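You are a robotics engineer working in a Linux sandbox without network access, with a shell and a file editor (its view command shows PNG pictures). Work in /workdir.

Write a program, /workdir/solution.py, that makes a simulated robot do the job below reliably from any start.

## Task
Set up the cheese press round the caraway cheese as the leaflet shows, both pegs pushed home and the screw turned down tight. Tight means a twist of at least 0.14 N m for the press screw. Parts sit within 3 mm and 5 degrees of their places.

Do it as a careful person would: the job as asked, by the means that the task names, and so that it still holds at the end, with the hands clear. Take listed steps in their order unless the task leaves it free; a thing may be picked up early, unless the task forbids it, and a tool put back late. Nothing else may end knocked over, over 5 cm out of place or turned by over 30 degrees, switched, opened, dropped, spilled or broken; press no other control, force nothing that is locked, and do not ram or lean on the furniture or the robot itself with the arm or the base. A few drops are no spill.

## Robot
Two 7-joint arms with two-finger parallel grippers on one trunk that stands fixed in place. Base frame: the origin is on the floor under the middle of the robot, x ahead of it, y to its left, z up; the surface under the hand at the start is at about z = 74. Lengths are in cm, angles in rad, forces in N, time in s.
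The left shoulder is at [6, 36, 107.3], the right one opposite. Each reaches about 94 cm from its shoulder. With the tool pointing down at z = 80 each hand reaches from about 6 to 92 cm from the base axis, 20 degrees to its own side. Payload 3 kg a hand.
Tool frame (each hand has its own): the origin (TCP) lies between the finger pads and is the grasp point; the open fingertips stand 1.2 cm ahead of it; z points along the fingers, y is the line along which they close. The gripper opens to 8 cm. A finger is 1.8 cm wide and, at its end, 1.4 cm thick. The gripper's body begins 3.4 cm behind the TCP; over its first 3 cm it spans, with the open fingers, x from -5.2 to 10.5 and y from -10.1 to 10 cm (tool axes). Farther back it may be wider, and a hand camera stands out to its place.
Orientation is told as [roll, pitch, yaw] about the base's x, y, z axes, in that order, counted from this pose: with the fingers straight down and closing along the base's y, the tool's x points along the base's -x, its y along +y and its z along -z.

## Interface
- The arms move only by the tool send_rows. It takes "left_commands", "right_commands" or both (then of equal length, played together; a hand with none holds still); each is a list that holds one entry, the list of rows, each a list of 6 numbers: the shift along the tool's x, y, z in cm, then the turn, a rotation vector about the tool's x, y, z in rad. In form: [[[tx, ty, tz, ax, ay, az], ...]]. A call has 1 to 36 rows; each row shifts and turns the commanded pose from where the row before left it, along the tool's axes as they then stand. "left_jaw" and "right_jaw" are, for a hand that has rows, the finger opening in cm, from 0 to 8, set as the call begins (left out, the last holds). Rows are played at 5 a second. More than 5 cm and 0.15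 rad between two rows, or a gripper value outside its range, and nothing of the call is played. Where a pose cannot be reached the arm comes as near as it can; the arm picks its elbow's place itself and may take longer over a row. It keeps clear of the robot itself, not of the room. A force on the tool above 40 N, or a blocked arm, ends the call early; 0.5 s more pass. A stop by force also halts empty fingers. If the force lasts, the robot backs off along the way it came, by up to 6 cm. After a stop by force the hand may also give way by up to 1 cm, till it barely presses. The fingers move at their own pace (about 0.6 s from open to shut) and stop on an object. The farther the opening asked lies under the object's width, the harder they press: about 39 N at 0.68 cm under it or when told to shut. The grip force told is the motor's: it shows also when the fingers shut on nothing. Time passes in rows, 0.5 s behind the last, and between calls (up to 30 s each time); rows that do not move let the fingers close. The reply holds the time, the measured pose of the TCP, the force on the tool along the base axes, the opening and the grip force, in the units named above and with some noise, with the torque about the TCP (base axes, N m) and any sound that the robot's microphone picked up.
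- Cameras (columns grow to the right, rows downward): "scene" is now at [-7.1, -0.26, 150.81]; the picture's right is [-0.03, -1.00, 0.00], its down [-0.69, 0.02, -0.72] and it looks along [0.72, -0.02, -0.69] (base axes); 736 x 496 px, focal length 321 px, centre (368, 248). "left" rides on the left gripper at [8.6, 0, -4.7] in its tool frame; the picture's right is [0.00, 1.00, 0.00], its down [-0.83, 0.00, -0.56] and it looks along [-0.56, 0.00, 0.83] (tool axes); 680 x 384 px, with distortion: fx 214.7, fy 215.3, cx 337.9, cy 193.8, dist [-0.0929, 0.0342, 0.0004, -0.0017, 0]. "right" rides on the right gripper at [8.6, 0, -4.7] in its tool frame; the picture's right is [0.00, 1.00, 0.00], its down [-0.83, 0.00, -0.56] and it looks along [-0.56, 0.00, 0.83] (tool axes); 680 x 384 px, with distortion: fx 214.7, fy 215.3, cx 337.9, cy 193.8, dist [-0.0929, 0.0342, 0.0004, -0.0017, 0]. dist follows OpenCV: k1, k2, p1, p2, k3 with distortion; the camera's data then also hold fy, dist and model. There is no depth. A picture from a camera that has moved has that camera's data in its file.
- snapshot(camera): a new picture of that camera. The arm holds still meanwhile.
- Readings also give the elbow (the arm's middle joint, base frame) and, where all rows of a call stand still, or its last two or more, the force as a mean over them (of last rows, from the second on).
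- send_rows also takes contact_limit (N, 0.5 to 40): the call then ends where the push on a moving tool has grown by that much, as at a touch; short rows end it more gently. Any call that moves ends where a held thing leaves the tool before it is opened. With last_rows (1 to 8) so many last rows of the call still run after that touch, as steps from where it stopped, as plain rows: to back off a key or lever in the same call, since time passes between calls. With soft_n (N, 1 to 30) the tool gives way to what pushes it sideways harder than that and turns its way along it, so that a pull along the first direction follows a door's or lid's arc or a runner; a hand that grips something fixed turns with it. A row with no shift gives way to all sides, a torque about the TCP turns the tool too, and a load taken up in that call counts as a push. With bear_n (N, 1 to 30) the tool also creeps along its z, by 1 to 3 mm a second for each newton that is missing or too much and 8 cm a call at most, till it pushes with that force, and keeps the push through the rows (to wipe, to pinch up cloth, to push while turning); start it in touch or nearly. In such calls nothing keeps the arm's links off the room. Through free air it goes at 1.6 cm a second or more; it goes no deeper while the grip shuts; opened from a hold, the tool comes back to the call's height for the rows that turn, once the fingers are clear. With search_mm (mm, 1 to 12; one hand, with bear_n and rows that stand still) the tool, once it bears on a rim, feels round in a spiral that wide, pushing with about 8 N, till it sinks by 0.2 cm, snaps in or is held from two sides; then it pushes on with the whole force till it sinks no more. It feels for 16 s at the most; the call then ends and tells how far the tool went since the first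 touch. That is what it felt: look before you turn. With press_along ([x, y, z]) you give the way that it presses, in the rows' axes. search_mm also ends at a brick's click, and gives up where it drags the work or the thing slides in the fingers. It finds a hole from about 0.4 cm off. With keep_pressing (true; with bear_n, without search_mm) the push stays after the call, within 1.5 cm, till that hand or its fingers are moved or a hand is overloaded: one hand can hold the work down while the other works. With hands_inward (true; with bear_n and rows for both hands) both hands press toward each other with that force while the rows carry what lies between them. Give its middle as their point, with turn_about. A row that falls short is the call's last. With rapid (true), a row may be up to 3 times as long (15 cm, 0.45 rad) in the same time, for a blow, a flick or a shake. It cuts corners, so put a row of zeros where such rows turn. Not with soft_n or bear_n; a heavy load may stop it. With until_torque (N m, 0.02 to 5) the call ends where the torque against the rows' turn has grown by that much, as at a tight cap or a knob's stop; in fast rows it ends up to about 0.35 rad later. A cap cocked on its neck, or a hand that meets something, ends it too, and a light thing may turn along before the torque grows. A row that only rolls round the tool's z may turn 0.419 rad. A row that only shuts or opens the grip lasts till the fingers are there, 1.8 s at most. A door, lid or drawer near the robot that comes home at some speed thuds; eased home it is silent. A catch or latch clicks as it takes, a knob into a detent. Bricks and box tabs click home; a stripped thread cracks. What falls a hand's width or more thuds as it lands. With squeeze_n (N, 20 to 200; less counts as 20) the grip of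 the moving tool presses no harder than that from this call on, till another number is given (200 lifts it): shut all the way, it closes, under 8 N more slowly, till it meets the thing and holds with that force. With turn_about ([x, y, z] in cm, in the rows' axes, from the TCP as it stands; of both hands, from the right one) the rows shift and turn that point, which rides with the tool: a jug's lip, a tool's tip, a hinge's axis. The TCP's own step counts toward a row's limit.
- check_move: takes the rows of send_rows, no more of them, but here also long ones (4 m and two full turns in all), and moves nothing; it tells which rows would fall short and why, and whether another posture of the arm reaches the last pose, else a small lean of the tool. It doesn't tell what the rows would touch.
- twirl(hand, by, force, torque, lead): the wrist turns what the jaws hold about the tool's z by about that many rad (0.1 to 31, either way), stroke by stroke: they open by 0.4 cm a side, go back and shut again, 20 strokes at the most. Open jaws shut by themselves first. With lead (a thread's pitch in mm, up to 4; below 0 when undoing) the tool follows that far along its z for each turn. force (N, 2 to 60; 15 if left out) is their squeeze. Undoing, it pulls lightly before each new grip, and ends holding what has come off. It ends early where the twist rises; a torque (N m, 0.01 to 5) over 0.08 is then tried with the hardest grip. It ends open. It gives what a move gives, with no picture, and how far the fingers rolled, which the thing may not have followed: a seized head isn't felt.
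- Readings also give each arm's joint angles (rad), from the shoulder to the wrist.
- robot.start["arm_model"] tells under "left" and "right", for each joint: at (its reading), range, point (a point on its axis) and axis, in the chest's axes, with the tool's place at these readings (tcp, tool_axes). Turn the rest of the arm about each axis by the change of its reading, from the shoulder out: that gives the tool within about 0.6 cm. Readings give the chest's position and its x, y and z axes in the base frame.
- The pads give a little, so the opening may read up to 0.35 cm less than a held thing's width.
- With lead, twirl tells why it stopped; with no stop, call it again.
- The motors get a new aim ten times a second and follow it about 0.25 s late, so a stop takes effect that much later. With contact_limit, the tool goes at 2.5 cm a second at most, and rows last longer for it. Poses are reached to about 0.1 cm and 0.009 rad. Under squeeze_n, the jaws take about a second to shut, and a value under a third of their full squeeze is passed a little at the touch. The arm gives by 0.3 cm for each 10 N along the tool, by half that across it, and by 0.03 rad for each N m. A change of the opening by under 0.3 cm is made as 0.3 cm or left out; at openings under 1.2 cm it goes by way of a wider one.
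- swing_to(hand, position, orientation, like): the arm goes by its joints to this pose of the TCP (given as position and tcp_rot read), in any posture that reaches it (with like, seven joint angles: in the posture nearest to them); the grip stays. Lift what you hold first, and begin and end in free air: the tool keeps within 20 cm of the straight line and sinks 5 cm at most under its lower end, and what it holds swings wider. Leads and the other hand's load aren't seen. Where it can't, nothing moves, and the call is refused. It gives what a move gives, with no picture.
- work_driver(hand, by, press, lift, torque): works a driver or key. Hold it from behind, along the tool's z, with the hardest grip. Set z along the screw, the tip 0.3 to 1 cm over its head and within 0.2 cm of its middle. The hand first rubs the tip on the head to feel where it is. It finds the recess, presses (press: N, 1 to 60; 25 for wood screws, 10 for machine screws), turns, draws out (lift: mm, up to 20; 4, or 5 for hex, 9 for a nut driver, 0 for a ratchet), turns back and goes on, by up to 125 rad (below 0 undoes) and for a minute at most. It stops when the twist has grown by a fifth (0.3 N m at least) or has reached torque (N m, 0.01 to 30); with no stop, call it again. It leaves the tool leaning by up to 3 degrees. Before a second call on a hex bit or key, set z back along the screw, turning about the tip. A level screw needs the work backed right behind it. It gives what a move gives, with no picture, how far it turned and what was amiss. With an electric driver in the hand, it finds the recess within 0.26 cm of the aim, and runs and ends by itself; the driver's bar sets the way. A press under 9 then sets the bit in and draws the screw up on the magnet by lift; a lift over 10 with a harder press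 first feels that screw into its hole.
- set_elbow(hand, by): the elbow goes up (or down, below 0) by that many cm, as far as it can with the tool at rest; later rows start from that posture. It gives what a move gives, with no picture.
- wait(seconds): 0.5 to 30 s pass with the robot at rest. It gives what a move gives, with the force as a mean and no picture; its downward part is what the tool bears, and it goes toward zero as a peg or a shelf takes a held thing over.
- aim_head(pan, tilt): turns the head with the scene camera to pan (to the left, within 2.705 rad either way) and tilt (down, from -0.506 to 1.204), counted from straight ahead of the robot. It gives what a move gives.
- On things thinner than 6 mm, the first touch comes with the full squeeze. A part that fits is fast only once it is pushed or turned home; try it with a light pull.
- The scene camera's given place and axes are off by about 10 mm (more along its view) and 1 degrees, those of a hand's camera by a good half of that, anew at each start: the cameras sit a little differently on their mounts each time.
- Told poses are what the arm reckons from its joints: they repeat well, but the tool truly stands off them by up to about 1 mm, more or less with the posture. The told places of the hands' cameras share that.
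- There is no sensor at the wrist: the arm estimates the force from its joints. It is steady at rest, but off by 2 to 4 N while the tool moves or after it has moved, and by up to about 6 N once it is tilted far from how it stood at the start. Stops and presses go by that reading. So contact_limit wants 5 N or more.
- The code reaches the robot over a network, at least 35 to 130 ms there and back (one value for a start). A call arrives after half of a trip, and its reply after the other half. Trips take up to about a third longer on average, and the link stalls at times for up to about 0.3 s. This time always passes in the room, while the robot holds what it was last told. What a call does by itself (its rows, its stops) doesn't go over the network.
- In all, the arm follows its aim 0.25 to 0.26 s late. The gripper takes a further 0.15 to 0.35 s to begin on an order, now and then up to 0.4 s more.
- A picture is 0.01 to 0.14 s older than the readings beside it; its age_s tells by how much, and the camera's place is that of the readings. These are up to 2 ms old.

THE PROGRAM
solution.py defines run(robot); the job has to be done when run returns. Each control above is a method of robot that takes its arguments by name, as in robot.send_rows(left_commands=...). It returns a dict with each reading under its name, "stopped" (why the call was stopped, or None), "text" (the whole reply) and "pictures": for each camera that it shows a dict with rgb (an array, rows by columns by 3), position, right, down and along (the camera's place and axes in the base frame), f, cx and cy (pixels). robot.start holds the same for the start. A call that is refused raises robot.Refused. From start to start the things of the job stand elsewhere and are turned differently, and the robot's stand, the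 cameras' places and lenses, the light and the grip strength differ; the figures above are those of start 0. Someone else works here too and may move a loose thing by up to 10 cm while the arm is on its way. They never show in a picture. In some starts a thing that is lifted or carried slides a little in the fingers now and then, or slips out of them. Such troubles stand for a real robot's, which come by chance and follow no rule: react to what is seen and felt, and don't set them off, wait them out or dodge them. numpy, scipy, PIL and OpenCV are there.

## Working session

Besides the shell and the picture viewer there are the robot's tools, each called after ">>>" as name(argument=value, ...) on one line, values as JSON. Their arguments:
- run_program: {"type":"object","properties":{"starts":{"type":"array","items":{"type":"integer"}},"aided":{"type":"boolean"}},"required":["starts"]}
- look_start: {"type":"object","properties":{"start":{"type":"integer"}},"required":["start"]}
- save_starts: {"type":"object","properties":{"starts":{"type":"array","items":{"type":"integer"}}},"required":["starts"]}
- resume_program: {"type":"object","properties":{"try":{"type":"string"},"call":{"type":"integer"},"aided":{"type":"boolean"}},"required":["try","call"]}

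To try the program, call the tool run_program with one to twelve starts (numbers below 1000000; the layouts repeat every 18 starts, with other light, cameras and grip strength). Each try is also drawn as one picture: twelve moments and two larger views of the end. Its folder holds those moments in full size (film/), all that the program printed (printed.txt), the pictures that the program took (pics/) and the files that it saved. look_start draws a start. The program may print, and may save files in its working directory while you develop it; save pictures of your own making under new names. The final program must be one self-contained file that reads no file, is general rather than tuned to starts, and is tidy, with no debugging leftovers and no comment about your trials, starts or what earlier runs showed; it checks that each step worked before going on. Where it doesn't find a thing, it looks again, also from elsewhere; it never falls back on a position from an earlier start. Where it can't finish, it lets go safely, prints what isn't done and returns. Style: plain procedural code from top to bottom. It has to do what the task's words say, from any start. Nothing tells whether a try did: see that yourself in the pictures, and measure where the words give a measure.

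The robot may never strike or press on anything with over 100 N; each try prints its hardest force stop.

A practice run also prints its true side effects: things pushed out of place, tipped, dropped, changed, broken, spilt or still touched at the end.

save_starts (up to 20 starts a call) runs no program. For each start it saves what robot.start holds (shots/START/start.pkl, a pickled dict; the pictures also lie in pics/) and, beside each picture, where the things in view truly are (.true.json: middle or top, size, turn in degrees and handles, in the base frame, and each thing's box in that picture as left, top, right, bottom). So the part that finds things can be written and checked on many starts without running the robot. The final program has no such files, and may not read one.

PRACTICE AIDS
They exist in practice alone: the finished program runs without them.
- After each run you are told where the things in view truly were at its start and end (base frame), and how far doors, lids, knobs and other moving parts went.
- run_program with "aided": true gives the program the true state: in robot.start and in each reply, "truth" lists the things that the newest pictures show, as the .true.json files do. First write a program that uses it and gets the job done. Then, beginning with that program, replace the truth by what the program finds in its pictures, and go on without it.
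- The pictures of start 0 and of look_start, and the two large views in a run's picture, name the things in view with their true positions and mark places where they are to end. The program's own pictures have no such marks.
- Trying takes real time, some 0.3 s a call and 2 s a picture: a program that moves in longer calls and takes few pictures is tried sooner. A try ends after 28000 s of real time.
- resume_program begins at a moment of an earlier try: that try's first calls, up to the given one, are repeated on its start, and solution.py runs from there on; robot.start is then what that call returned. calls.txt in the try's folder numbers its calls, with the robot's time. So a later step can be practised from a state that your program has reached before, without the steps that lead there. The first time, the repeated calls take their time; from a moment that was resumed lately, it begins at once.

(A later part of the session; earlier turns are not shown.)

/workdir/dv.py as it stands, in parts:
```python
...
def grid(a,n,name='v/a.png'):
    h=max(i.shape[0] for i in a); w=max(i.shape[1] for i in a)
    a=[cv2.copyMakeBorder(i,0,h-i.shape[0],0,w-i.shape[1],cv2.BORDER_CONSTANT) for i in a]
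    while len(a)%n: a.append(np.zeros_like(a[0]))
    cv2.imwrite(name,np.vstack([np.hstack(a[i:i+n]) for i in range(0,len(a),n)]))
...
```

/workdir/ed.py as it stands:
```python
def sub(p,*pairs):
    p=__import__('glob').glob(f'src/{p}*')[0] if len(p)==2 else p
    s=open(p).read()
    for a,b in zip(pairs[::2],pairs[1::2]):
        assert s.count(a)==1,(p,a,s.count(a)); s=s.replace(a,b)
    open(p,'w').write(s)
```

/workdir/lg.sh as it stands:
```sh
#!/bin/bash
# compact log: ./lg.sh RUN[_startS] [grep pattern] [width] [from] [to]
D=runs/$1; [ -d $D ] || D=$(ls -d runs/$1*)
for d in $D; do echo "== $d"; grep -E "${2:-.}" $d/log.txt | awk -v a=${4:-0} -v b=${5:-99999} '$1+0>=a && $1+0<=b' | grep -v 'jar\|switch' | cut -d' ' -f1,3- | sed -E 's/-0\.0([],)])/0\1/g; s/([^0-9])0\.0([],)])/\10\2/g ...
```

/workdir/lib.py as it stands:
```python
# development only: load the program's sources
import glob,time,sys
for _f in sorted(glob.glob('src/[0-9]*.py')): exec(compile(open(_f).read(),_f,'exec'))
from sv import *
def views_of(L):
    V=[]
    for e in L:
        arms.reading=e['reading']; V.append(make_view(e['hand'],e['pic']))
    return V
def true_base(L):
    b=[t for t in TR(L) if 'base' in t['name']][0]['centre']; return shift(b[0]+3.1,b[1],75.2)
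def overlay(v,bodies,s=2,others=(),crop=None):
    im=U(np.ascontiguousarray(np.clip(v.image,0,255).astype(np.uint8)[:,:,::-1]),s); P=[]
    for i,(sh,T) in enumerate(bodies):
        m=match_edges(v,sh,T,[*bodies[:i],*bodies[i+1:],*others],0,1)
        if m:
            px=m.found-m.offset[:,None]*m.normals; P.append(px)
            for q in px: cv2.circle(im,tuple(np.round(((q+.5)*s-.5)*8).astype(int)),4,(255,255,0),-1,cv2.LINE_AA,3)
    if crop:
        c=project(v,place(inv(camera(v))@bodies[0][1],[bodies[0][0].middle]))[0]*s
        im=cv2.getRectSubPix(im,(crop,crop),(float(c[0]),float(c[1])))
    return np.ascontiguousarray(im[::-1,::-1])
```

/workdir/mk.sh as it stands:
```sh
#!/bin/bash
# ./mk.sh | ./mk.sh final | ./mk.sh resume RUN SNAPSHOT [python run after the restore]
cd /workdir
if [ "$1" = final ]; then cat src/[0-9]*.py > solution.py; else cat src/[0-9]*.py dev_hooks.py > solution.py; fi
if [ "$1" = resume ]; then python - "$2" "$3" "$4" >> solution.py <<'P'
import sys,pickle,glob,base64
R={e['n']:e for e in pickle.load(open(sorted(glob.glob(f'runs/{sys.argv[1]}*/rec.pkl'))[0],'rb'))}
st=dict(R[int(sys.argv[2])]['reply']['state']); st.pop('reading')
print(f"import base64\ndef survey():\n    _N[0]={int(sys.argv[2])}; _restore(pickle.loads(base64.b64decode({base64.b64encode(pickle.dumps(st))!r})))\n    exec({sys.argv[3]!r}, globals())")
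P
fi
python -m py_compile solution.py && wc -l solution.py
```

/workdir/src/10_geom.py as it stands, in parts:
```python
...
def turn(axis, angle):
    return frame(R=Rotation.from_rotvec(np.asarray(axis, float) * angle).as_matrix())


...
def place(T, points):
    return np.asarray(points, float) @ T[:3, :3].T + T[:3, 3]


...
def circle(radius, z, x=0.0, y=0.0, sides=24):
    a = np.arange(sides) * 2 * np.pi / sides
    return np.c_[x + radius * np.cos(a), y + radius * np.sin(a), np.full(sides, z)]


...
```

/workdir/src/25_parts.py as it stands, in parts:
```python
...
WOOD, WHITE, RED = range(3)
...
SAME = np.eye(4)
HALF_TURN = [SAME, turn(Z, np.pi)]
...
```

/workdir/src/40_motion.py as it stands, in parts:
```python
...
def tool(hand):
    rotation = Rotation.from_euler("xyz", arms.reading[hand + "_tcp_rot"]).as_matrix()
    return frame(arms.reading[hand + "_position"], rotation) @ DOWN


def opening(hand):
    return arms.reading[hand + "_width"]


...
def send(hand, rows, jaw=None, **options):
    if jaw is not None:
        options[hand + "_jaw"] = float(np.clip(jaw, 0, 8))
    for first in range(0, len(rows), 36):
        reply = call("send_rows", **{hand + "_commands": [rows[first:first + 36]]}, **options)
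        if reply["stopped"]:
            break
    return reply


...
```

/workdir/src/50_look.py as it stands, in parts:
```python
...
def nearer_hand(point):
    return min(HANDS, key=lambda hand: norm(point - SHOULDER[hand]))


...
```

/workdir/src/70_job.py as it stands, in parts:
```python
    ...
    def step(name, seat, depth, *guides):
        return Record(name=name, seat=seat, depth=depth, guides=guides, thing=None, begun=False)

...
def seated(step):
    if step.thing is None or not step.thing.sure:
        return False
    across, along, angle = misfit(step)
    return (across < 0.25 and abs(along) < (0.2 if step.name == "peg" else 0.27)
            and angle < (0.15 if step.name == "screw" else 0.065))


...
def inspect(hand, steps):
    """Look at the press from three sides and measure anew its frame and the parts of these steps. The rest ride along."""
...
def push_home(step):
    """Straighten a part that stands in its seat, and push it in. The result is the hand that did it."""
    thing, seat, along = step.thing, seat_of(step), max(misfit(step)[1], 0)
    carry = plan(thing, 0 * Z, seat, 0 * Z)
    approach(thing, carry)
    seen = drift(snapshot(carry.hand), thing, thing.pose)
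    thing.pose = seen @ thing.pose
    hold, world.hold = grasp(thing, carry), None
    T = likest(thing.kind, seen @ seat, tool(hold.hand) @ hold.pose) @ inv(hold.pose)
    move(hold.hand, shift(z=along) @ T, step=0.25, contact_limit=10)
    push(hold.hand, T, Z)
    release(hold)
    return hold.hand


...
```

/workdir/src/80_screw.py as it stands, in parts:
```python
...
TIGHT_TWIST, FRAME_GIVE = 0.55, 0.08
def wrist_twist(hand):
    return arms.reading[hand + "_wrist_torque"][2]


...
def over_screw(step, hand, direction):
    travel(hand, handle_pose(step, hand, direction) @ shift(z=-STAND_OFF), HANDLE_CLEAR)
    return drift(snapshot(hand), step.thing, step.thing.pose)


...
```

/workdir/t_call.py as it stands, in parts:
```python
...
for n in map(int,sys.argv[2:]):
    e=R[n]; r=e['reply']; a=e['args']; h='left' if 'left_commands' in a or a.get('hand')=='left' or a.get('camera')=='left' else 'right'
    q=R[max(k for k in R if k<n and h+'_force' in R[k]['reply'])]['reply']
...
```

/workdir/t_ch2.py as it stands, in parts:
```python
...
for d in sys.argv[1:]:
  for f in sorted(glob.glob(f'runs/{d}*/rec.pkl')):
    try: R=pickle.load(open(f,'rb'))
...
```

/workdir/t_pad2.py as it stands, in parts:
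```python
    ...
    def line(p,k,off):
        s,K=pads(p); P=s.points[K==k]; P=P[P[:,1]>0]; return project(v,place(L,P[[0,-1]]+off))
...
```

```bash
cd /workdir && export OMP_NUM_THREADS=1 OPENBLAS_NUM_THREADS=1; python - <<'E'
from ed import sub
sub('45','''    turns, skews, extras = map(np.array, zip(*[(S @ spin, skew, extra + 0.4 * (S is HALF_TURN[1]))
                                               for S in thing.kind.turns for spin, skew, extra in variants]))
''','''    turn_round = 0.4 if thing.kind.colour == WOOD else 0.0
    turns, skews, extras = map(np.array, zip(*[(S @ spin, skew, extra + turn_round * (S is not SAME))
                                               for S in thing.kind.turns for spin, skew, extra in variants]))
''')
sub('25','HALF_TURN = [SAME, turn(Z, np.pi)]','HALF_TURN = [SAME, turn(Z, np.pi)]')
E
./mk.sh; (python t_plan.py 0 2 14 > x3.txt &  python t_plan.py 4 5 15 > x4.txt; wait) 2>/dev/null; cat x3.txt x4.txt | cut -d'|' -f3,4,6,7,10 
```

```text
1622 solution.py
post r1.2w2t20|post r1.1w2t10|pres l0.9w6t0|cros l0.7w4t0|scre r6.6w5t60y30 26s
post l1.4w2t20|post r1.2w2t20|pres l0.8w6t0|cros l0.6w4t0|scre r1.3w1t20y90 27s
post r1.2w2t20|post r1.1w2t10|pres l0.9w6t0|cros l0.7w4t0|scre r1.2w1t3y30>r6.1w5t50y30 38s
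post l2.1w2t30|post r1.4w2t20|pres l1.1w6t0|cros l0.7w4t0|scre r1.8w1t3y30>r3.9w5t50y90 40s
post l2.2w2t30|post r1.4w2t20|pres l1.1w6t0|cros l0.7w4t0|scre r2.6w1t47y30>r3.9w5t50y90 38s
post r1.8w2t30|post r1.2w2t20|pres l1.2w6t0|cros l0.8w4t0|scre r3.7w1t3y30>r4.0w5t50y90 40s
```

>>> run_program(starts=[73,74,75,79,80,82,85,86], aided=true)

```text
start 73: the program ran to its end; ended at 883 s after 494 calls; force stops 0; side effects: none; picture: runs/035_start73/film.png
truly, at the start (base frame, cm): whey cup middle [74.1, -35.4, 76.2], turned 100.0 degrees; drain board middle [61.4, 24.5, 76.6], turned -90.0 degrees; press post middle [78.0, -15.5, 81.7], turned -90.0 degrees; press post middle [78.0, -22.0, 81.7], turned -90.0 degrees; caraway cheese middle [70.0, -18.0, 76.9], turned -90.0 degrees; pressing board middle [78.5, 24.5, 76.6], turned -90.0 degrees; press crossbar middle [71.0, 24.5, 76.9], turned -90.0 degrees; press peg middle [60.5, -16.0, 76.8], turned -90.0 degrees; press peg middle [60.5, -23.0, 76.8], turned -90.0 degrees; press screw middle [78.0, -29.0, 77.8], turned 0.0 degrees; cheese press base middle [66.9, 1.0, 78.2], turned -90.0 degrees; dark work board middle [69.0, 1.0, 75.9], turned -90.0 degrees
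truly, at the end (base frame, cm): whey cup middle [63.4, 1.0, 78.3], turned 171.0 degrees; drain board middle [69.0, 1.0, 81.0], turned -91.0 degrees; press post middle [70.1, 8.9, 84.3], turned -90.0 degrees; press post middle [69.9, -7.1, 84.3], turned -91.0 degrees; caraway cheese middle [70.1, 0.9, 83.3], turned -90.0 degrees; pressing board middle [70.0, 0.9, 85.6], turned -91.0 degrees; press crossbar middle [70.0, 0.9, 87.9], turned -91.0 degrees; press peg middle [69.6, 8.9, 89.2], turned -90.0 degrees; press peg middle [69.4, -7.2, 89.2], turned -91.0 degrees; press screw middle [70.0, 0.9, 88.8], turned 89.0 degrees
The press is set up and tight.

start 74: the program ran to its end; ended at 1038 s after 562 calls; force stops 0; side effects: none; picture: runs/035_start74/film.png
truly, at the start (base frame, cm): whey cup middle [73.3, -25.8, 76.1], turned -7.0 degrees; drain board middle [61.4, 34.5, 76.6], turned -90.0 degrees; press post middle [78.0, -5.5, 81.7], turned -90.0 degrees; press post middle [78.0, -12.0, 81.7], turned -90.0 degrees; caraway cheese middle [70.0, -8.0, 76.9], turned -90.0 degrees; pressing board middle [78.5, 34.5, 76.6], turned -90.0 degrees; press crossbar middle [71.0, 34.5, 76.9], turned -90.0 degrees; press peg middle [60.5, -6.0, 76.8], turned -90.0 degrees; press peg middle [60.5, -13.0, 76.8], turned -90.0 degrees; press screw middle [80.7, -17.2, 77.8], turned 137.0 degrees; cheese press base middle [66.9, 11.0, 78.2], turned -90.0 degrees; dark work board middle [69.0, 11.0, 75.9], turned -90.0 degrees
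truly, at the end (base frame, cm): whey cup middle [63.3, 11.0, 78.3], turned -132.0 degrees; drain board middle [69.0, 11.0, 81.0], turned -90.0 degrees; press post middle [70.1, 18.9, 84.3], turned -90.0 degrees; press post middle [69.9, 2.9, 84.3], turned -90.0 degrees; caraway cheese middle [70.0, 10.9, 83.3], turned -90.0 degrees; pressing board middle [70.0, 10.9, 85.6], turned -90.0 degrees; press crossbar middle [69.9, 10.8, 87.9], turned -91.0 degrees; press peg middle [69.5, 18.8, 89.2], turned -90.0 degrees; press peg middle [69.4, 2.8, 89.2], turned -91.0 degrees; press screw middle [69.9, 10.8, 88.8], turned -88.0 degrees
truly, parts that move: work kitchen light switch turns from 0 (shut) to 14 (open) degrees: 14 at the start, 14 to 14 on the way, 14 at the end; hall light switch turns from 0 (shut) to 14 (open) degrees: 14 at the start, 14 to 14 on the way, 14 at the end
cup: the right hand was stopped: stopped in row 6 (right hand): the held thing left the tool; the commanded pose is now the measured one
pressing board: the left hand was stopped: stopped in row 5 (left hand): the held thing left the tool; the commanded pose is now the measured one
pressing board: the left hand was stopped: stopped in row 6 (left hand): the held thing left the tool; the commanded pose is now the measured one
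The press is set up and tight.

start 75: the program ran to its end; ended at 798 s after 430 calls; force stops 0; side effects: none; picture: runs/035_start75/film.png
truly, at the start (base frame, cm): whey cup middle [65.0, -18.0, 76.7], turned -90.0 degrees; drain board middle [56.4, 34.5, 76.6], turned -90.0 degrees; press post middle [73.0, -5.5, 81.7], turned -90.0 degrees; press post middle [73.0, -12.0, 81.7], turned -90.0 degrees; caraway cheese middle [65.0, -8.0, 76.9], turned -90.0 degrees; pressing board middle [73.5, 34.5, 76.6], turned -90.0 degrees; press crossbar middle [66.0, 34.5, 76.9], turned -90.0 degrees; press peg middle [55.5, -6.0, 76.8], turned -90.0 degrees; press peg middle [55.5, -13.0, 76.8], turned -90.0 degrees; press screw middle [75.0, -24.5, 76.4], turned -3.0 degrees; cheese press base middle [61.9, 11.0, 78.2], turned -90.0 degrees; dark work board middle [64.0, 11.0, 75.9], turned -90.0 degrees; cheese press leaflet middle [90.4, 4.7, 87.3], turned -90.0 degrees
truly, at the end (base frame, cm): whey cup middle [58.3, 11.0, 78.3], turned -122.0 degrees; drain board middle [64.1, 11.0, 81.0], turned -90.0 degrees; press post middle [65.1, 18.9, 84.3], turned -90.0 degrees; press post middle [65.0, 2.9, 84.3], turned -90.0 degrees; caraway cheese middle [65.1, 11.1, 83.3], turned -90.0 degrees; pressing board middle [65.1, 10.9, 85.6], turned -91.0 degrees; press crossbar middle [65.1, 10.9, 87.9], turned -91.0 degrees; press peg middle [64.6, 18.9, 89.2], turned -90.0 degrees; press peg middle [64.5, 3.0, 89.2], turned -90.0 degrees; press screw middle [65.1, 10.9, 88.8], turned 91.0 degrees; cheese press base middle [61.9, 11.0, 78.2], turned -90.0 degrees
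truly, parts that move: hall light switch turns from 0 (shut) to 14 (open) degrees: 14 at the start, 14 to 14 on the way, 14 at the end
The press is set up and tight.

start 79: the program ran to its end; ended at 967 s after 497 calls; force stops 0; side effects: none; picture: runs/035_start79/film.png
truly, at the start (base frame, cm): whey cup middle [65.0, -13.0, 76.7], turned -90.0 degrees; drain board middle [56.4, 39.5, 76.6], turned -90.0 degrees; press post middle [73.0, -0.5, 81.7], turned -90.0 degrees; press post middle [73.0, -7.0, 81.7], turned -90.0 degrees; caraway cheese middle [65.0, -3.0, 76.9], turned -90.0 degrees; pressing board middle [73.5, 39.5, 76.6], turned -90.0 degrees; press crossbar middle [66.0, 39.5, 76.9], turned -90.0 degrees; press peg middle [55.5, -1.0, 76.8], turned -90.0 degrees; press peg middle [55.5, -8.0, 76.8], turned -90.0 degrees; press screw middle [72.1, -21.4, 75.3], turned -4.0 degrees; cheese press base middle [61.9, 16.0, 78.2], turned -90.0 degrees; dark work board middle [64.0, 16.0, 75.9], turned -90.0 degrees
truly, at the end (base frame, cm): whey cup middle [58.4, 16.1, 78.3], turned -153.0 degrees; drain board middle [64.1, 16.0, 81.0], turned -90.0 degrees; press post middle [65.1, 24.0, 84.3], turned -90.0 degrees; press post middle [64.9, 8.0, 84.3], turned -90.0 degrees; caraway cheese middle [65.1, 16.0, 83.3], turned -88.0 degrees; pressing board middle [65.1, 16.1, 85.6], turned -91.0 degrees; press crossbar middle [65.0, 16.0, 87.9], turned -91.0 degrees; press peg middle [64.6, 23.9, 89.2], turned -87.0 degrees; press peg middle [64.5, 8.0, 89.2], turned -91.0 degrees; press screw middle [65.0, 16.0, 88.8], turned 86.0 degrees; cheese press base middle [61.9, 16.0, 78.2], turned -90.0 degrees; dark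 work board middle [64.0, 16.0, 75.9], turned -90.0 degrees
truly, parts that move: work kitchen light switch turns from 0 (shut) to 14 (open) degrees: 14 at the start, 14 to 14 on the way, 14 at the end
The press is set up and tight.

start 80: the program ran to its end; ended at 783 s after 421 calls; force stops 0; side effects: none; picture: runs/035_start80/film.png
truly, at the start (base frame, cm): whey cup middle [74.1, -33.8, 75.5], turned -73.0 degrees; drain board middle [61.4, 29.5, 76.6], turned -90.0 degrees; press post middle [78.0, -10.5, 81.7], turned -90.0 degrees; press post middle [78.0, -17.0, 81.7], turned -90.0 degrees; caraway cheese middle [70.0, -13.0, 76.9], turned -90.0 degrees; pressing board middle [78.5, 29.5, 76.6], turned -90.0 degrees; press crossbar middle [71.0, 29.5, 76.9], turned -90.0 degrees; press peg middle [60.5, -11.0, 76.8], turned -90.0 degrees; press peg middle [60.5, -18.0, 76.8], turned -90.0 degrees; press screw middle [78.0, -24.0, 77.8], turned 0.0 degrees; cheese press base middle [66.9, 6.0, 78.2], turned -90.0 degrees; dark work board middle [69.0, 6.0, 75.9], turned -90.0 degrees
truly, at the end (base frame, cm): whey cup middle [63.3, 6.0, 78.3], turned -176.0 degrees; drain board middle [69.0, 6.0, 81.0], turned -90.0 degrees; press post middle [70.1, 13.9, 84.3], turned -91.0 degrees; press post middle [69.9, -2.1, 84.3], turned -90.0 degrees; caraway cheese middle [70.0, 6.0, 83.3], turned -90.0 degrees; pressing board middle [70.0, 6.0, 85.6], turned -90.0 degrees; press crossbar middle [70.0, 5.9, 87.9], turned -91.0 degrees; press peg middle [69.6, 13.9, 89.2], turned -89.0 degrees; press peg middle [69.4, -2.1, 89.2], turned -93.0 degrees; press screw middle [70.0, 5.9, 88.8], turned 91.0 degrees
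The press is set up and tight.

start 82: the program ran to its end; ended at 891 s after 469 calls; force stops 0; side effects: none; picture: runs/035_start82/film.png
truly, at the start (base frame, cm): whey cup middle [82.9, -36.4, 75.5], turned 54.0 degrees; drain board middle [66.4, 24.5, 76.6], turned -90.0 degrees; press post middle [83.0, -15.5, 81.7], turned -90.0 degrees; press post middle [83.0, -22.0, 81.7], turned -90.0 degrees; caraway cheese middle [75.0, -18.0, 76.9], turned -90.0 degrees; pressing board middle [83.5, 24.5, 76.6], turned -90.0 degrees; press crossbar middle [76.0, 24.5, 76.9], turned -90.0 degrees; press peg middle [65.5, -16.0, 76.8], turned -90.0 degrees; press peg middle [65.5, -23.0, 76.8], turned -90.0 degrees; press screw middle [74.4, -37.0, 75.3], turned 38.0 degrees; cheese press base middle [71.9, 1.0, 78.2], turned -90.0 degrees; dark work board middle [74.0, 1.0, 75.9], turned -90.0 degrees
truly, at the end (base frame, cm): whey cup middle [68.3, 1.0, 78.3], turned -33.0 degrees; drain board middle [73.9, 1.0, 81.0], turned -90.0 degrees; press post middle [75.0, 9.0, 84.3], turned -90.0 degrees; press post middle [74.9, -7.0, 84.3], turned -90.0 degrees; caraway cheese middle [75.0, 0.9, 83.3], turned -90.0 degrees; pressing board middle [74.9, 1.0, 85.6], turned -91.0 degrees; press crossbar middle [75.0, 1.0, 87.9], turned -91.0 degrees; press peg middle [74.6, 9.0, 89.2], turned -91.0 degrees; press peg middle [74.4, -7.0, 89.2], turned -93.0 degrees; press screw middle [75.0, 1.0, 88.8], turned 89.0 degrees
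truly, parts that move: work kitchen light switch turns from 0 (shut) to 14 (open) degrees: 14 at the start, 14 to 14 on the way, 14 at the end; hall light switch turns from 0 (shut) to 14 (open) degrees: 14 at the start, 14 to 14 on the way, 14 at the end
The press is set up and tight.

start 85: the program ran to its end; ended at 941 s after 485 calls; force stops 0; side effects: none; picture: runs/035_start85/film.png
truly, at the start (base frame, cm): whey cup middle [70.0, -18.0, 76.7], turned -90.0 degrees; drain board middle [61.4, 34.5, 76.6], turned -90.0 degrees; press post middle [78.0, -5.5, 81.7], turned -90.0 degrees; press post middle [78.0, -12.0, 81.7], turned -90.0 degrees; caraway cheese middle [70.0, -8.0, 76.9], turned -90.0 degrees; pressing board middle [78.5, 34.5, 76.6], turned -90.0 degrees; press crossbar middle [71.0, 34.5, 76.9], turned -90.0 degrees; press peg middle [60.5, -6.0, 76.8], turned -90.0 degrees; press peg middle [60.5, -13.0, 76.8], turned -90.0 degrees; press screw middle [75.5, -26.0, 75.3], turned -64.0 degrees; cheese press base middle [66.9, 11.0, 78.2], turned -90.0 degrees; dark work board middle [69.0, 11.0, 75.9], turned -90.0 degrees
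truly, at the end (base frame, cm): whey cup middle [63.4, 11.0, 78.3], turned -106.0 degrees; drain board middle [69.0, 11.0, 81.0], turned -90.0 degrees; press post middle [70.1, 18.9, 84.3], turned -91.0 degrees; press post middle [69.9, 2.9, 84.3], turned -90.0 degrees; caraway cheese middle [70.0, 10.9, 83.3], turned -90.0 degrees; pressing board middle [70.0, 11.0, 85.6], turned -91.0 degrees; press crossbar middle [70.0, 11.0, 87.9], turned -91.0 degrees; press peg middle [69.6, 19.0, 89.2], turned -91.0 degrees; press peg middle [69.4, 3.0, 89.2], turned -91.0 degrees; press screw middle [70.0, 11.0, 88.8], turned 90.0 degrees
The press is set up and tight.

start 86: the program ran to its end; ended at 1073 s after 581 calls; force stops 0; side effects: none; picture: runs/035_start86/film.png
truly, at the start (base frame, cm): whey cup middle [67.2, -38.0, 75.5], turned -105.0 degrees; drain board middle [56.4, 24.5, 76.6], turned -90.0 degrees; press post middle [73.0, -15.5, 81.7], turned -90.0 degrees; press post middle [73.0, -22.0, 81.7], turned -90.0 degrees; caraway cheese middle [65.0, -18.0, 76.9], turned -90.0 degrees; pressing board middle [73.5, 24.5, 76.6], turned -90.0 degrees; press crossbar middle [66.0, 24.5, 76.9], turned -90.0 degrees; press peg middle [55.5, -16.0, 76.8], turned -90.0 degrees; press peg middle [55.5, -23.0, 76.8], turned -90.0 degrees; press screw middle [65.2, -28.0, 76.5], turned -107.0 degrees; cheese press base middle [61.9, 1.0, 78.2], turned -90.0 degrees; dark work board middle [64.0, 1.0, 75.9], turned -90.0 degrees
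truly, at the end (base frame, cm): whey cup middle [58.2, 1.0, 78.3], turned -175.0 degrees; drain board middle [63.9, 1.0, 81.0], turned -91.0 degrees; press post middle [65.1, 8.9, 84.3], turned -90.0 degrees; press post middle [64.9, -7.1, 84.3], turned -90.0 degrees; caraway cheese middle [65.0, 0.9, 83.3], turned -90.0 degrees; pressing board middle [65.0, 1.0, 85.6], turned -92.0 degrees; press crossbar middle [65.0, 0.9, 87.9], turned -91.0 degrees; press peg middle [64.6, 8.9, 89.2], turned -89.0 degrees; press peg middle [64.3, -7.1, 89.2], turned -91.0 degrees; press screw middle [65.0, 0.9, 88.8], turned -152.0 degrees
truly, parts that move: work kitchen light switch turns from 0 (shut) to 14 (open) degrees: 14 at the start, 14 to 14 on the way, 14 at the end; hall light switch turns from 0 (shut) to 14 (open) degrees: 14 at the start, 14 to 14 on the way, 14 at the end
The press is set up and tight.
```

```bash
cd /workdir && cat > t_tq.py <<'E'
import sys,pickle,glob,numpy as np
from scipy.spatial.transform import Rotation
import matplotlib; matplotlib.use('Agg'); import matplotlib.pyplot as plt
fs=[f for d in sys.argv[1:] for f in sorted(glob.glob(f'runs/{d}*/rec.pkl'))]
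fig,ax=plt.subplots(4,4,figsize=(14,10)); ax=ax.ravel()
for f,a in zip(fs,ax):
    R=pickle.load(open(f,'rb')); seq=[]; cur=[]
    for e in R:
        if e['control']!='send_rows': continue
        h='left' if 'left_commands' in e['args'] else 'right'; rows=np.array(e['args'][h+'_commands'][0]); r=e['reply']
        if np.abs(rows[:,:5]).max()==0 and 0<abs(rows[0,5])<=.0101:
            cur.append((-r[h+'_tcp_rot'][2],r[h+'_wrist_torque'][2]))
        elif cur: seq=cur; cur=[]
    s=np.array(seq); s[:,0]=np.unwrap(s[:,0]); a.plot(s[:,0]-s[:-1,0].max(),s[:,1],'.-'); a.set_title(f.split('/')[1]); a.grid()
    scr=[t for e in R if e['control']=='snapshot' for t in e['reply'].get('truth') or [] if 'screw' in t['name']]
print({k:v for k,v in scr[-1].items() if k!='box'})
plt.tight_layout(); plt.savefig('v/tq.png',dpi=70)
E
python t_tq.py 034 035
```

```text
Traceback (most recent call last):
  File "/workdir/t_tq.py", line 3, in <module>
    import matplotlib; matplotlib.use('Agg'); import matplotlib.pyplot as plt
    ^^^^^^^^^^^^^^^^^
ModuleNotFoundError: No module named 'matplotlib'
```

```bash
cd /workdir && cat > t_tq.py <<'E'
import sys,pickle,glob,numpy as np,cv2
fs=[f for d in sys.argv[1:] for f in sorted(glob.glob(f'runs/{d}*/rec.pkl'))]
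im=np.full((4*200,4*260,3),255,np.uint8)
for i,f in enumerate(fs[:16]):
    R=pickle.load(open(f,'rb')); seq=[]; cur=[]
    for e in R:
        if e['control']!='send_rows': continue
        h='left' if 'left_commands' in e['args'] else 'right'; rows=np.array(e['args'][h+'_commands'][0]); r=e['reply']
        if np.abs(rows[:,:5]).max()==0 and 0<abs(rows[0,5])<=.0101:
            cur.append((-r[h+'_tcp_rot'][2],r[h+'_wrist_torque'][2]))
        elif cur: seq=cur; cur=[]
    s=np.array(seq); s[:,0]=np.unwrap(s[:,0]); s[:,0]-=s[:-1,0].max()
    ox,oy=i%4*260+245,i//4*200+140; P=lambda x,y:(int(ox+x*330),int(oy-y*130))
    for y in (0,.2,.4,.6,.8): cv2.line(im,P(-.7,y),P(0,y),(200,200,200) if y else (0,0,0))
    for x in np.arange(-.7,.01,.1): cv2.line(im,P(x,-.3),P(x,.9),(220,220,220))
    for a,b in zip(s,s[1:]): cv2.line(im,P(*a),P(*b),(200,0,0)); cv2.circle(im,P(*b),2,(0,0,255),-1)
    cv2.putText(im,f.split('/')[1],P(-.7,.85),0,.45,(0,0,0))
    scr=[t for e in R if e['control']=='snapshot' for t in e['reply'].get('truth') or [] if 'screw' in t['name']]
print({k:v for k,v in scr[-1].items() if k!='box'}); cv2.imwrite('v/tq.png',im)
E
python t_tq.py 034 035
```

```text
{'name': 'press screw', 'centre': [65.0, 0.9, 88.8], 'size': [5.0, 2.4, 5.2], 'yaw': -152.0, 'tilt': 0, 'foot_top_z': [86.3, 91.4]}
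```

View /workdir/v/tq.png

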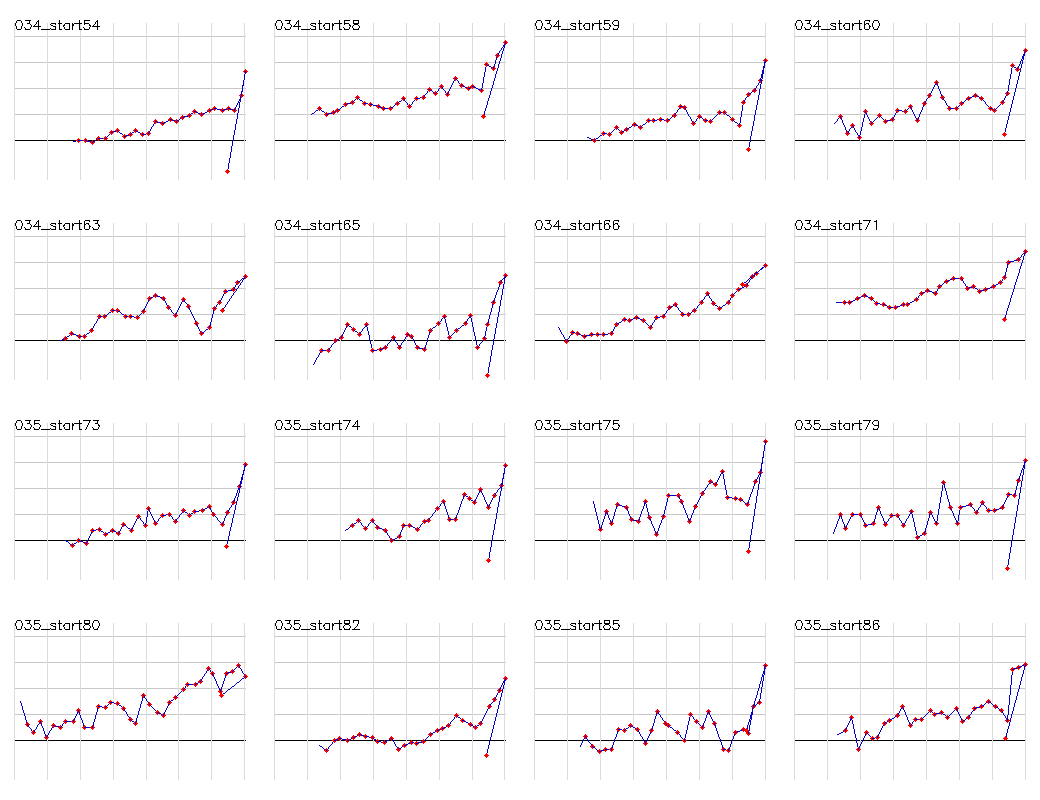

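```bash
cd /workdir && python - <<'E'
from ed import sub
sub('80','''    """Turn the screw in small steps till the wrist's twist is well over the idle one. True if it came to that.

    The frame twists with it, and is eased back before the fingers open."""
    aim, tight = over_screw(step, hand, 1), False
''','''    """Turn the screw in small steps till the wrist's twist rises steeply, well over the idle one. True if it did.

    The frame twists with it, and is eased back before the fingers open."""
    aim, twists, tight = over_screw(step, hand, 1), [0.0] * 10, False
''','''            tight = wrist_twist(hand) - idle > TIGHT_TWIST or opening(hand) > 1.6
''','''            twists.append(wrist_twist(hand) - idle)
            steep = twists[-1] - np.median(twists[-11:-4]) > STEEP_RISE
            tight = twists[-1] > (TIGHT_TWIST if steep else MOST_TWIST) or opening(hand) > 1.6
''','TIGHT_TWIST, FRAME_GIVE = 0.55, 0.08','TIGHT_TWIST, STEEP_RISE, MOST_TWIST, FRAME_GIVE = 0.55, 0.27, 0.95, 0.08')
E
./mk.sh; cat runs/0[23]*/printed.txt | grep -E "left the tool|slipped" | cut -d: -f1 | sort | uniq -c; ./lg.sh 034_start66 leave; ./lg.sh 035_start80 leave; for s in 73 74 86; do ./lg.sh 035_start$s 'PLAN|RECOVER|found|wind|leave|end|inspect.*(che|peg)' 75 | sed -E "s/\('//; s/',/ /; s/\)\]//; s/PLAN/P/" | tr '\n' '|' | cut -c1-2200; echo; done
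```

```text
1624 solution.py
      2 cheese
      1 crossbar
      2 cup
      1 drain board
      3 pressing board
== runs/034_start66
415 leave -.069
== runs/035_start80
409 leave -.126
== runs/035_start73|37 P cup [right .8,5.0,10 |56 P drain board [left 1.0,5.78,0 |77 P post [right 1.3,1.74,20 |97 P post [right 1.1,1.74,10 |116 P cheese [right 2.7,4.4,20 |137 inspect che[.03,.1,.01]|137 P pressing board [left 1.0,5.78,0 |158 P crossbar [left .8,3.58,0 |178 P peg [right 1.4,1.39,15 |210 inspect peg[.05,-.17,.01]|210 P peg [right 1.2,1.39,0 |243 inspect peg[.02,-.07,.01]|243 P screw [right .9,1.4,10 |343 wind left 13 -.01 .5|350 inspect peg[.06,.12,.01] peg[.07,.15,.03] scr[.02,.01,.01]|360 inspect peg[.1,.01,.01]|372 inspect peg[.07,-.01,.01]|410 leave -.02|419 inspect cup[.1,.07,.01] dra[.06,.07,.01] pos[.07,.04,.0] pos[.06,.01,.0|425 leave .5|427 wind left 1 -.14 .5|433 inspect peg[.04,.03,.01] peg[.07,.16,.0] scr[.02,.03,.01]|446 inspect peg[.03,.04,.01]|483 leave -.001|491 inspect cup[.08,.1,.01] dra[.04,.09,.0] pos[.08,.03,.0] pos[.08,.01,.01|494 end 1498 s real|

== runs/035_start74|37 P cup [right .9,5.0,10 |42 RECOVER the right hand was stop row 6 (right hand): the held thing left |53 found cup [3.57,-37.47,.59] [-.02,0,1.0]|53 P cup [right .9,5.0,0 |72 P drain board [left .9,5.78,0 |93 P post [left 1.4,1.74,20 |112 P post [right 1.2,1.74,20 |133 P cheese [right .7,5.0,0 rest|156 found cheese [-23.97,-7.94,.45] [-.01,-.02,1.0]|156 P cheese [left 3.9,4.68,10 |177 inspect che[.06,.06,.02]|177 P pressing board [left .8,5.78,0 |183 RECOVER the left hand was stop row 5 (left hand): the held thing left t|194 found pressing board [8.38,23.53,1.39] [-.01,0,1.0]|194 P pressing board [left .8,5.78,0 |201 RECOVER the left hand was stop row 6 (left hand): the held thing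 left t|221 found pressing board [8.57,23.62,1.44] [0,-.01,1.0]|221 P pressing board [left .8,5.78,0 |242 P crossbar [left .6,3.58,0 |262 P peg [left 1.3,1.39,0 |295 inspect peg[.07,-.17,.02]|295 P peg [right 1.3,1.39,0 |329 inspect peg[.06,-.02,.01]|329 P screw [right 1.4,1.4,20 |431 wind left 13 -.04 .5|438 inspect peg[.03,-.07,.02] peg[.05,.03,.05] scr[.01,.07,.0]|475 leave -.015|483 inspect cup[.05,.05,.01] dra[.09,.09,.01] pos[.05,.05,.01] pos[.03,.02,|489 leave .488|491 wind left 1 -.01 .49|497 inspect peg[.09,.15,.04] peg[.08,.21,.01] scr[.0,.03,.0]|507 inspect peg[.1,-.02,.03]|518 inspect peg[.06,.01,.01]|551 leave .041|559 inspect cup[.07,.04,.0] dra[.03,.09,.01] pos[.08,.04,.0] pos[.07,.02,.0|562 end 1720 s real|

== runs/035_start86|37 P cup [right .7,5.0,0 |56 P drain board [left 1.0,5.78,0 |77 P post [right 1.2,1.74,20 |98 P post [right 1.1,1.74,10 |117 P cheese [right 2.5,4.4,20 |138 inspect che[.05,.08,.01]|138 P pressing board [left .9,5.78,0 |160 P crossbar [left .7,3.58,0 |180 P peg [right 1.3,1.39,0 |215 inspect peg[.05,-.13,.01]|215 P peg [right 1.1,1.39,0 |248 inspect peg[.07,-.06,.0]|248 P screw [right 1.2,1.4,3 rest|267 found screw [-24.14,-7.59,.11] [-.49,.84,-.24]|267 P screw [right 6.1,5.0,50 |361 wind left 12 .0 .5|367 inspect peg[.06,-.06,.03] peg?[.08,.12,.01] scr[.02,.01,.01]|374 inspect peg[.05,.14,.01]|385 inspect peg[.04,-.05,.01]|422 leave -.002|430 inspect cup[.02,.03,.01] dra[.05,.05,.01] pos[.04,.01,.0] pos[.04,-.0,.|437 leave .496|439 wind left 1 .05 .5|445 inspect peg[.06,.03,.02] peg?[.09,.15,.0] scr[.02,.01,.01]|454 inspect peg[.06,.16,.01]|465 inspect peg[.05,.01,.0]|501 leave .009|509 inspect cup[.05,.06,.01] dra[.01,.07,.01] pos[.05,.01,.0] pos[.04,-.0,.|516 leave .494|518 wind left 1 .05 .49|524 inspect peg[.06,.01,.02] peg?[.05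,.04,.0] scr[.03,.01,.01]|532 inspect peg[.08,.05,.01]|570 leave -.027|578 inspect cup[.06,.07,.0] dra[.09,.05,.01] pos[.05,.03,.0] pos[.03,.01,.0|581 end 1811 s real|
```

```bash
cd /workdir && python - <<'E'
from ed import sub
sub('80','''            if tight and all(seated(peg) for peg in pegs):
''','''            for peg in pegs:
                look_again(peg)
            if tight and all(seated(peg) for peg in pegs):
''')
sub('70','''    if not thing.sure and step.begun:
        inspect(nearer_hand(place(thing.pose, thing.kind.middle)), [step])
    if not thing.sure:
''','''    look_again(step)
    if not thing.sure:
''','''def set_down(hold):''','''def look_again(step):
    """Have the nearer hand look at a part in the press that is in doubt."""
    if step.begun and not step.thing.sure:
        inspect(nearer_hand(place(step.thing.pose, step.thing.kind.middle)), [step])


def set_down(hold):''')
E
./mk.sh; cat > sm.sh <<'E'
#!/bin/bash
# short story of a run: ./sm.sh RUN_startS [from] [to]
./lg.sh $1 'PLAN|RECOVER|found|wind|leave|Trace|Error|inspect.*(che|peg)' 62 $2 $3 | sed -E "s/\('//; s/',/ /; s/\)\]//; s/PLAN/P/; s/the (left|right) hand was stop row [0-9]+ \((left|right) hand\)//" | tr '\n' '|' | cut -c1-2500; echo
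E
chmod +x sm.sh
```

```text
1631 solution.py
```

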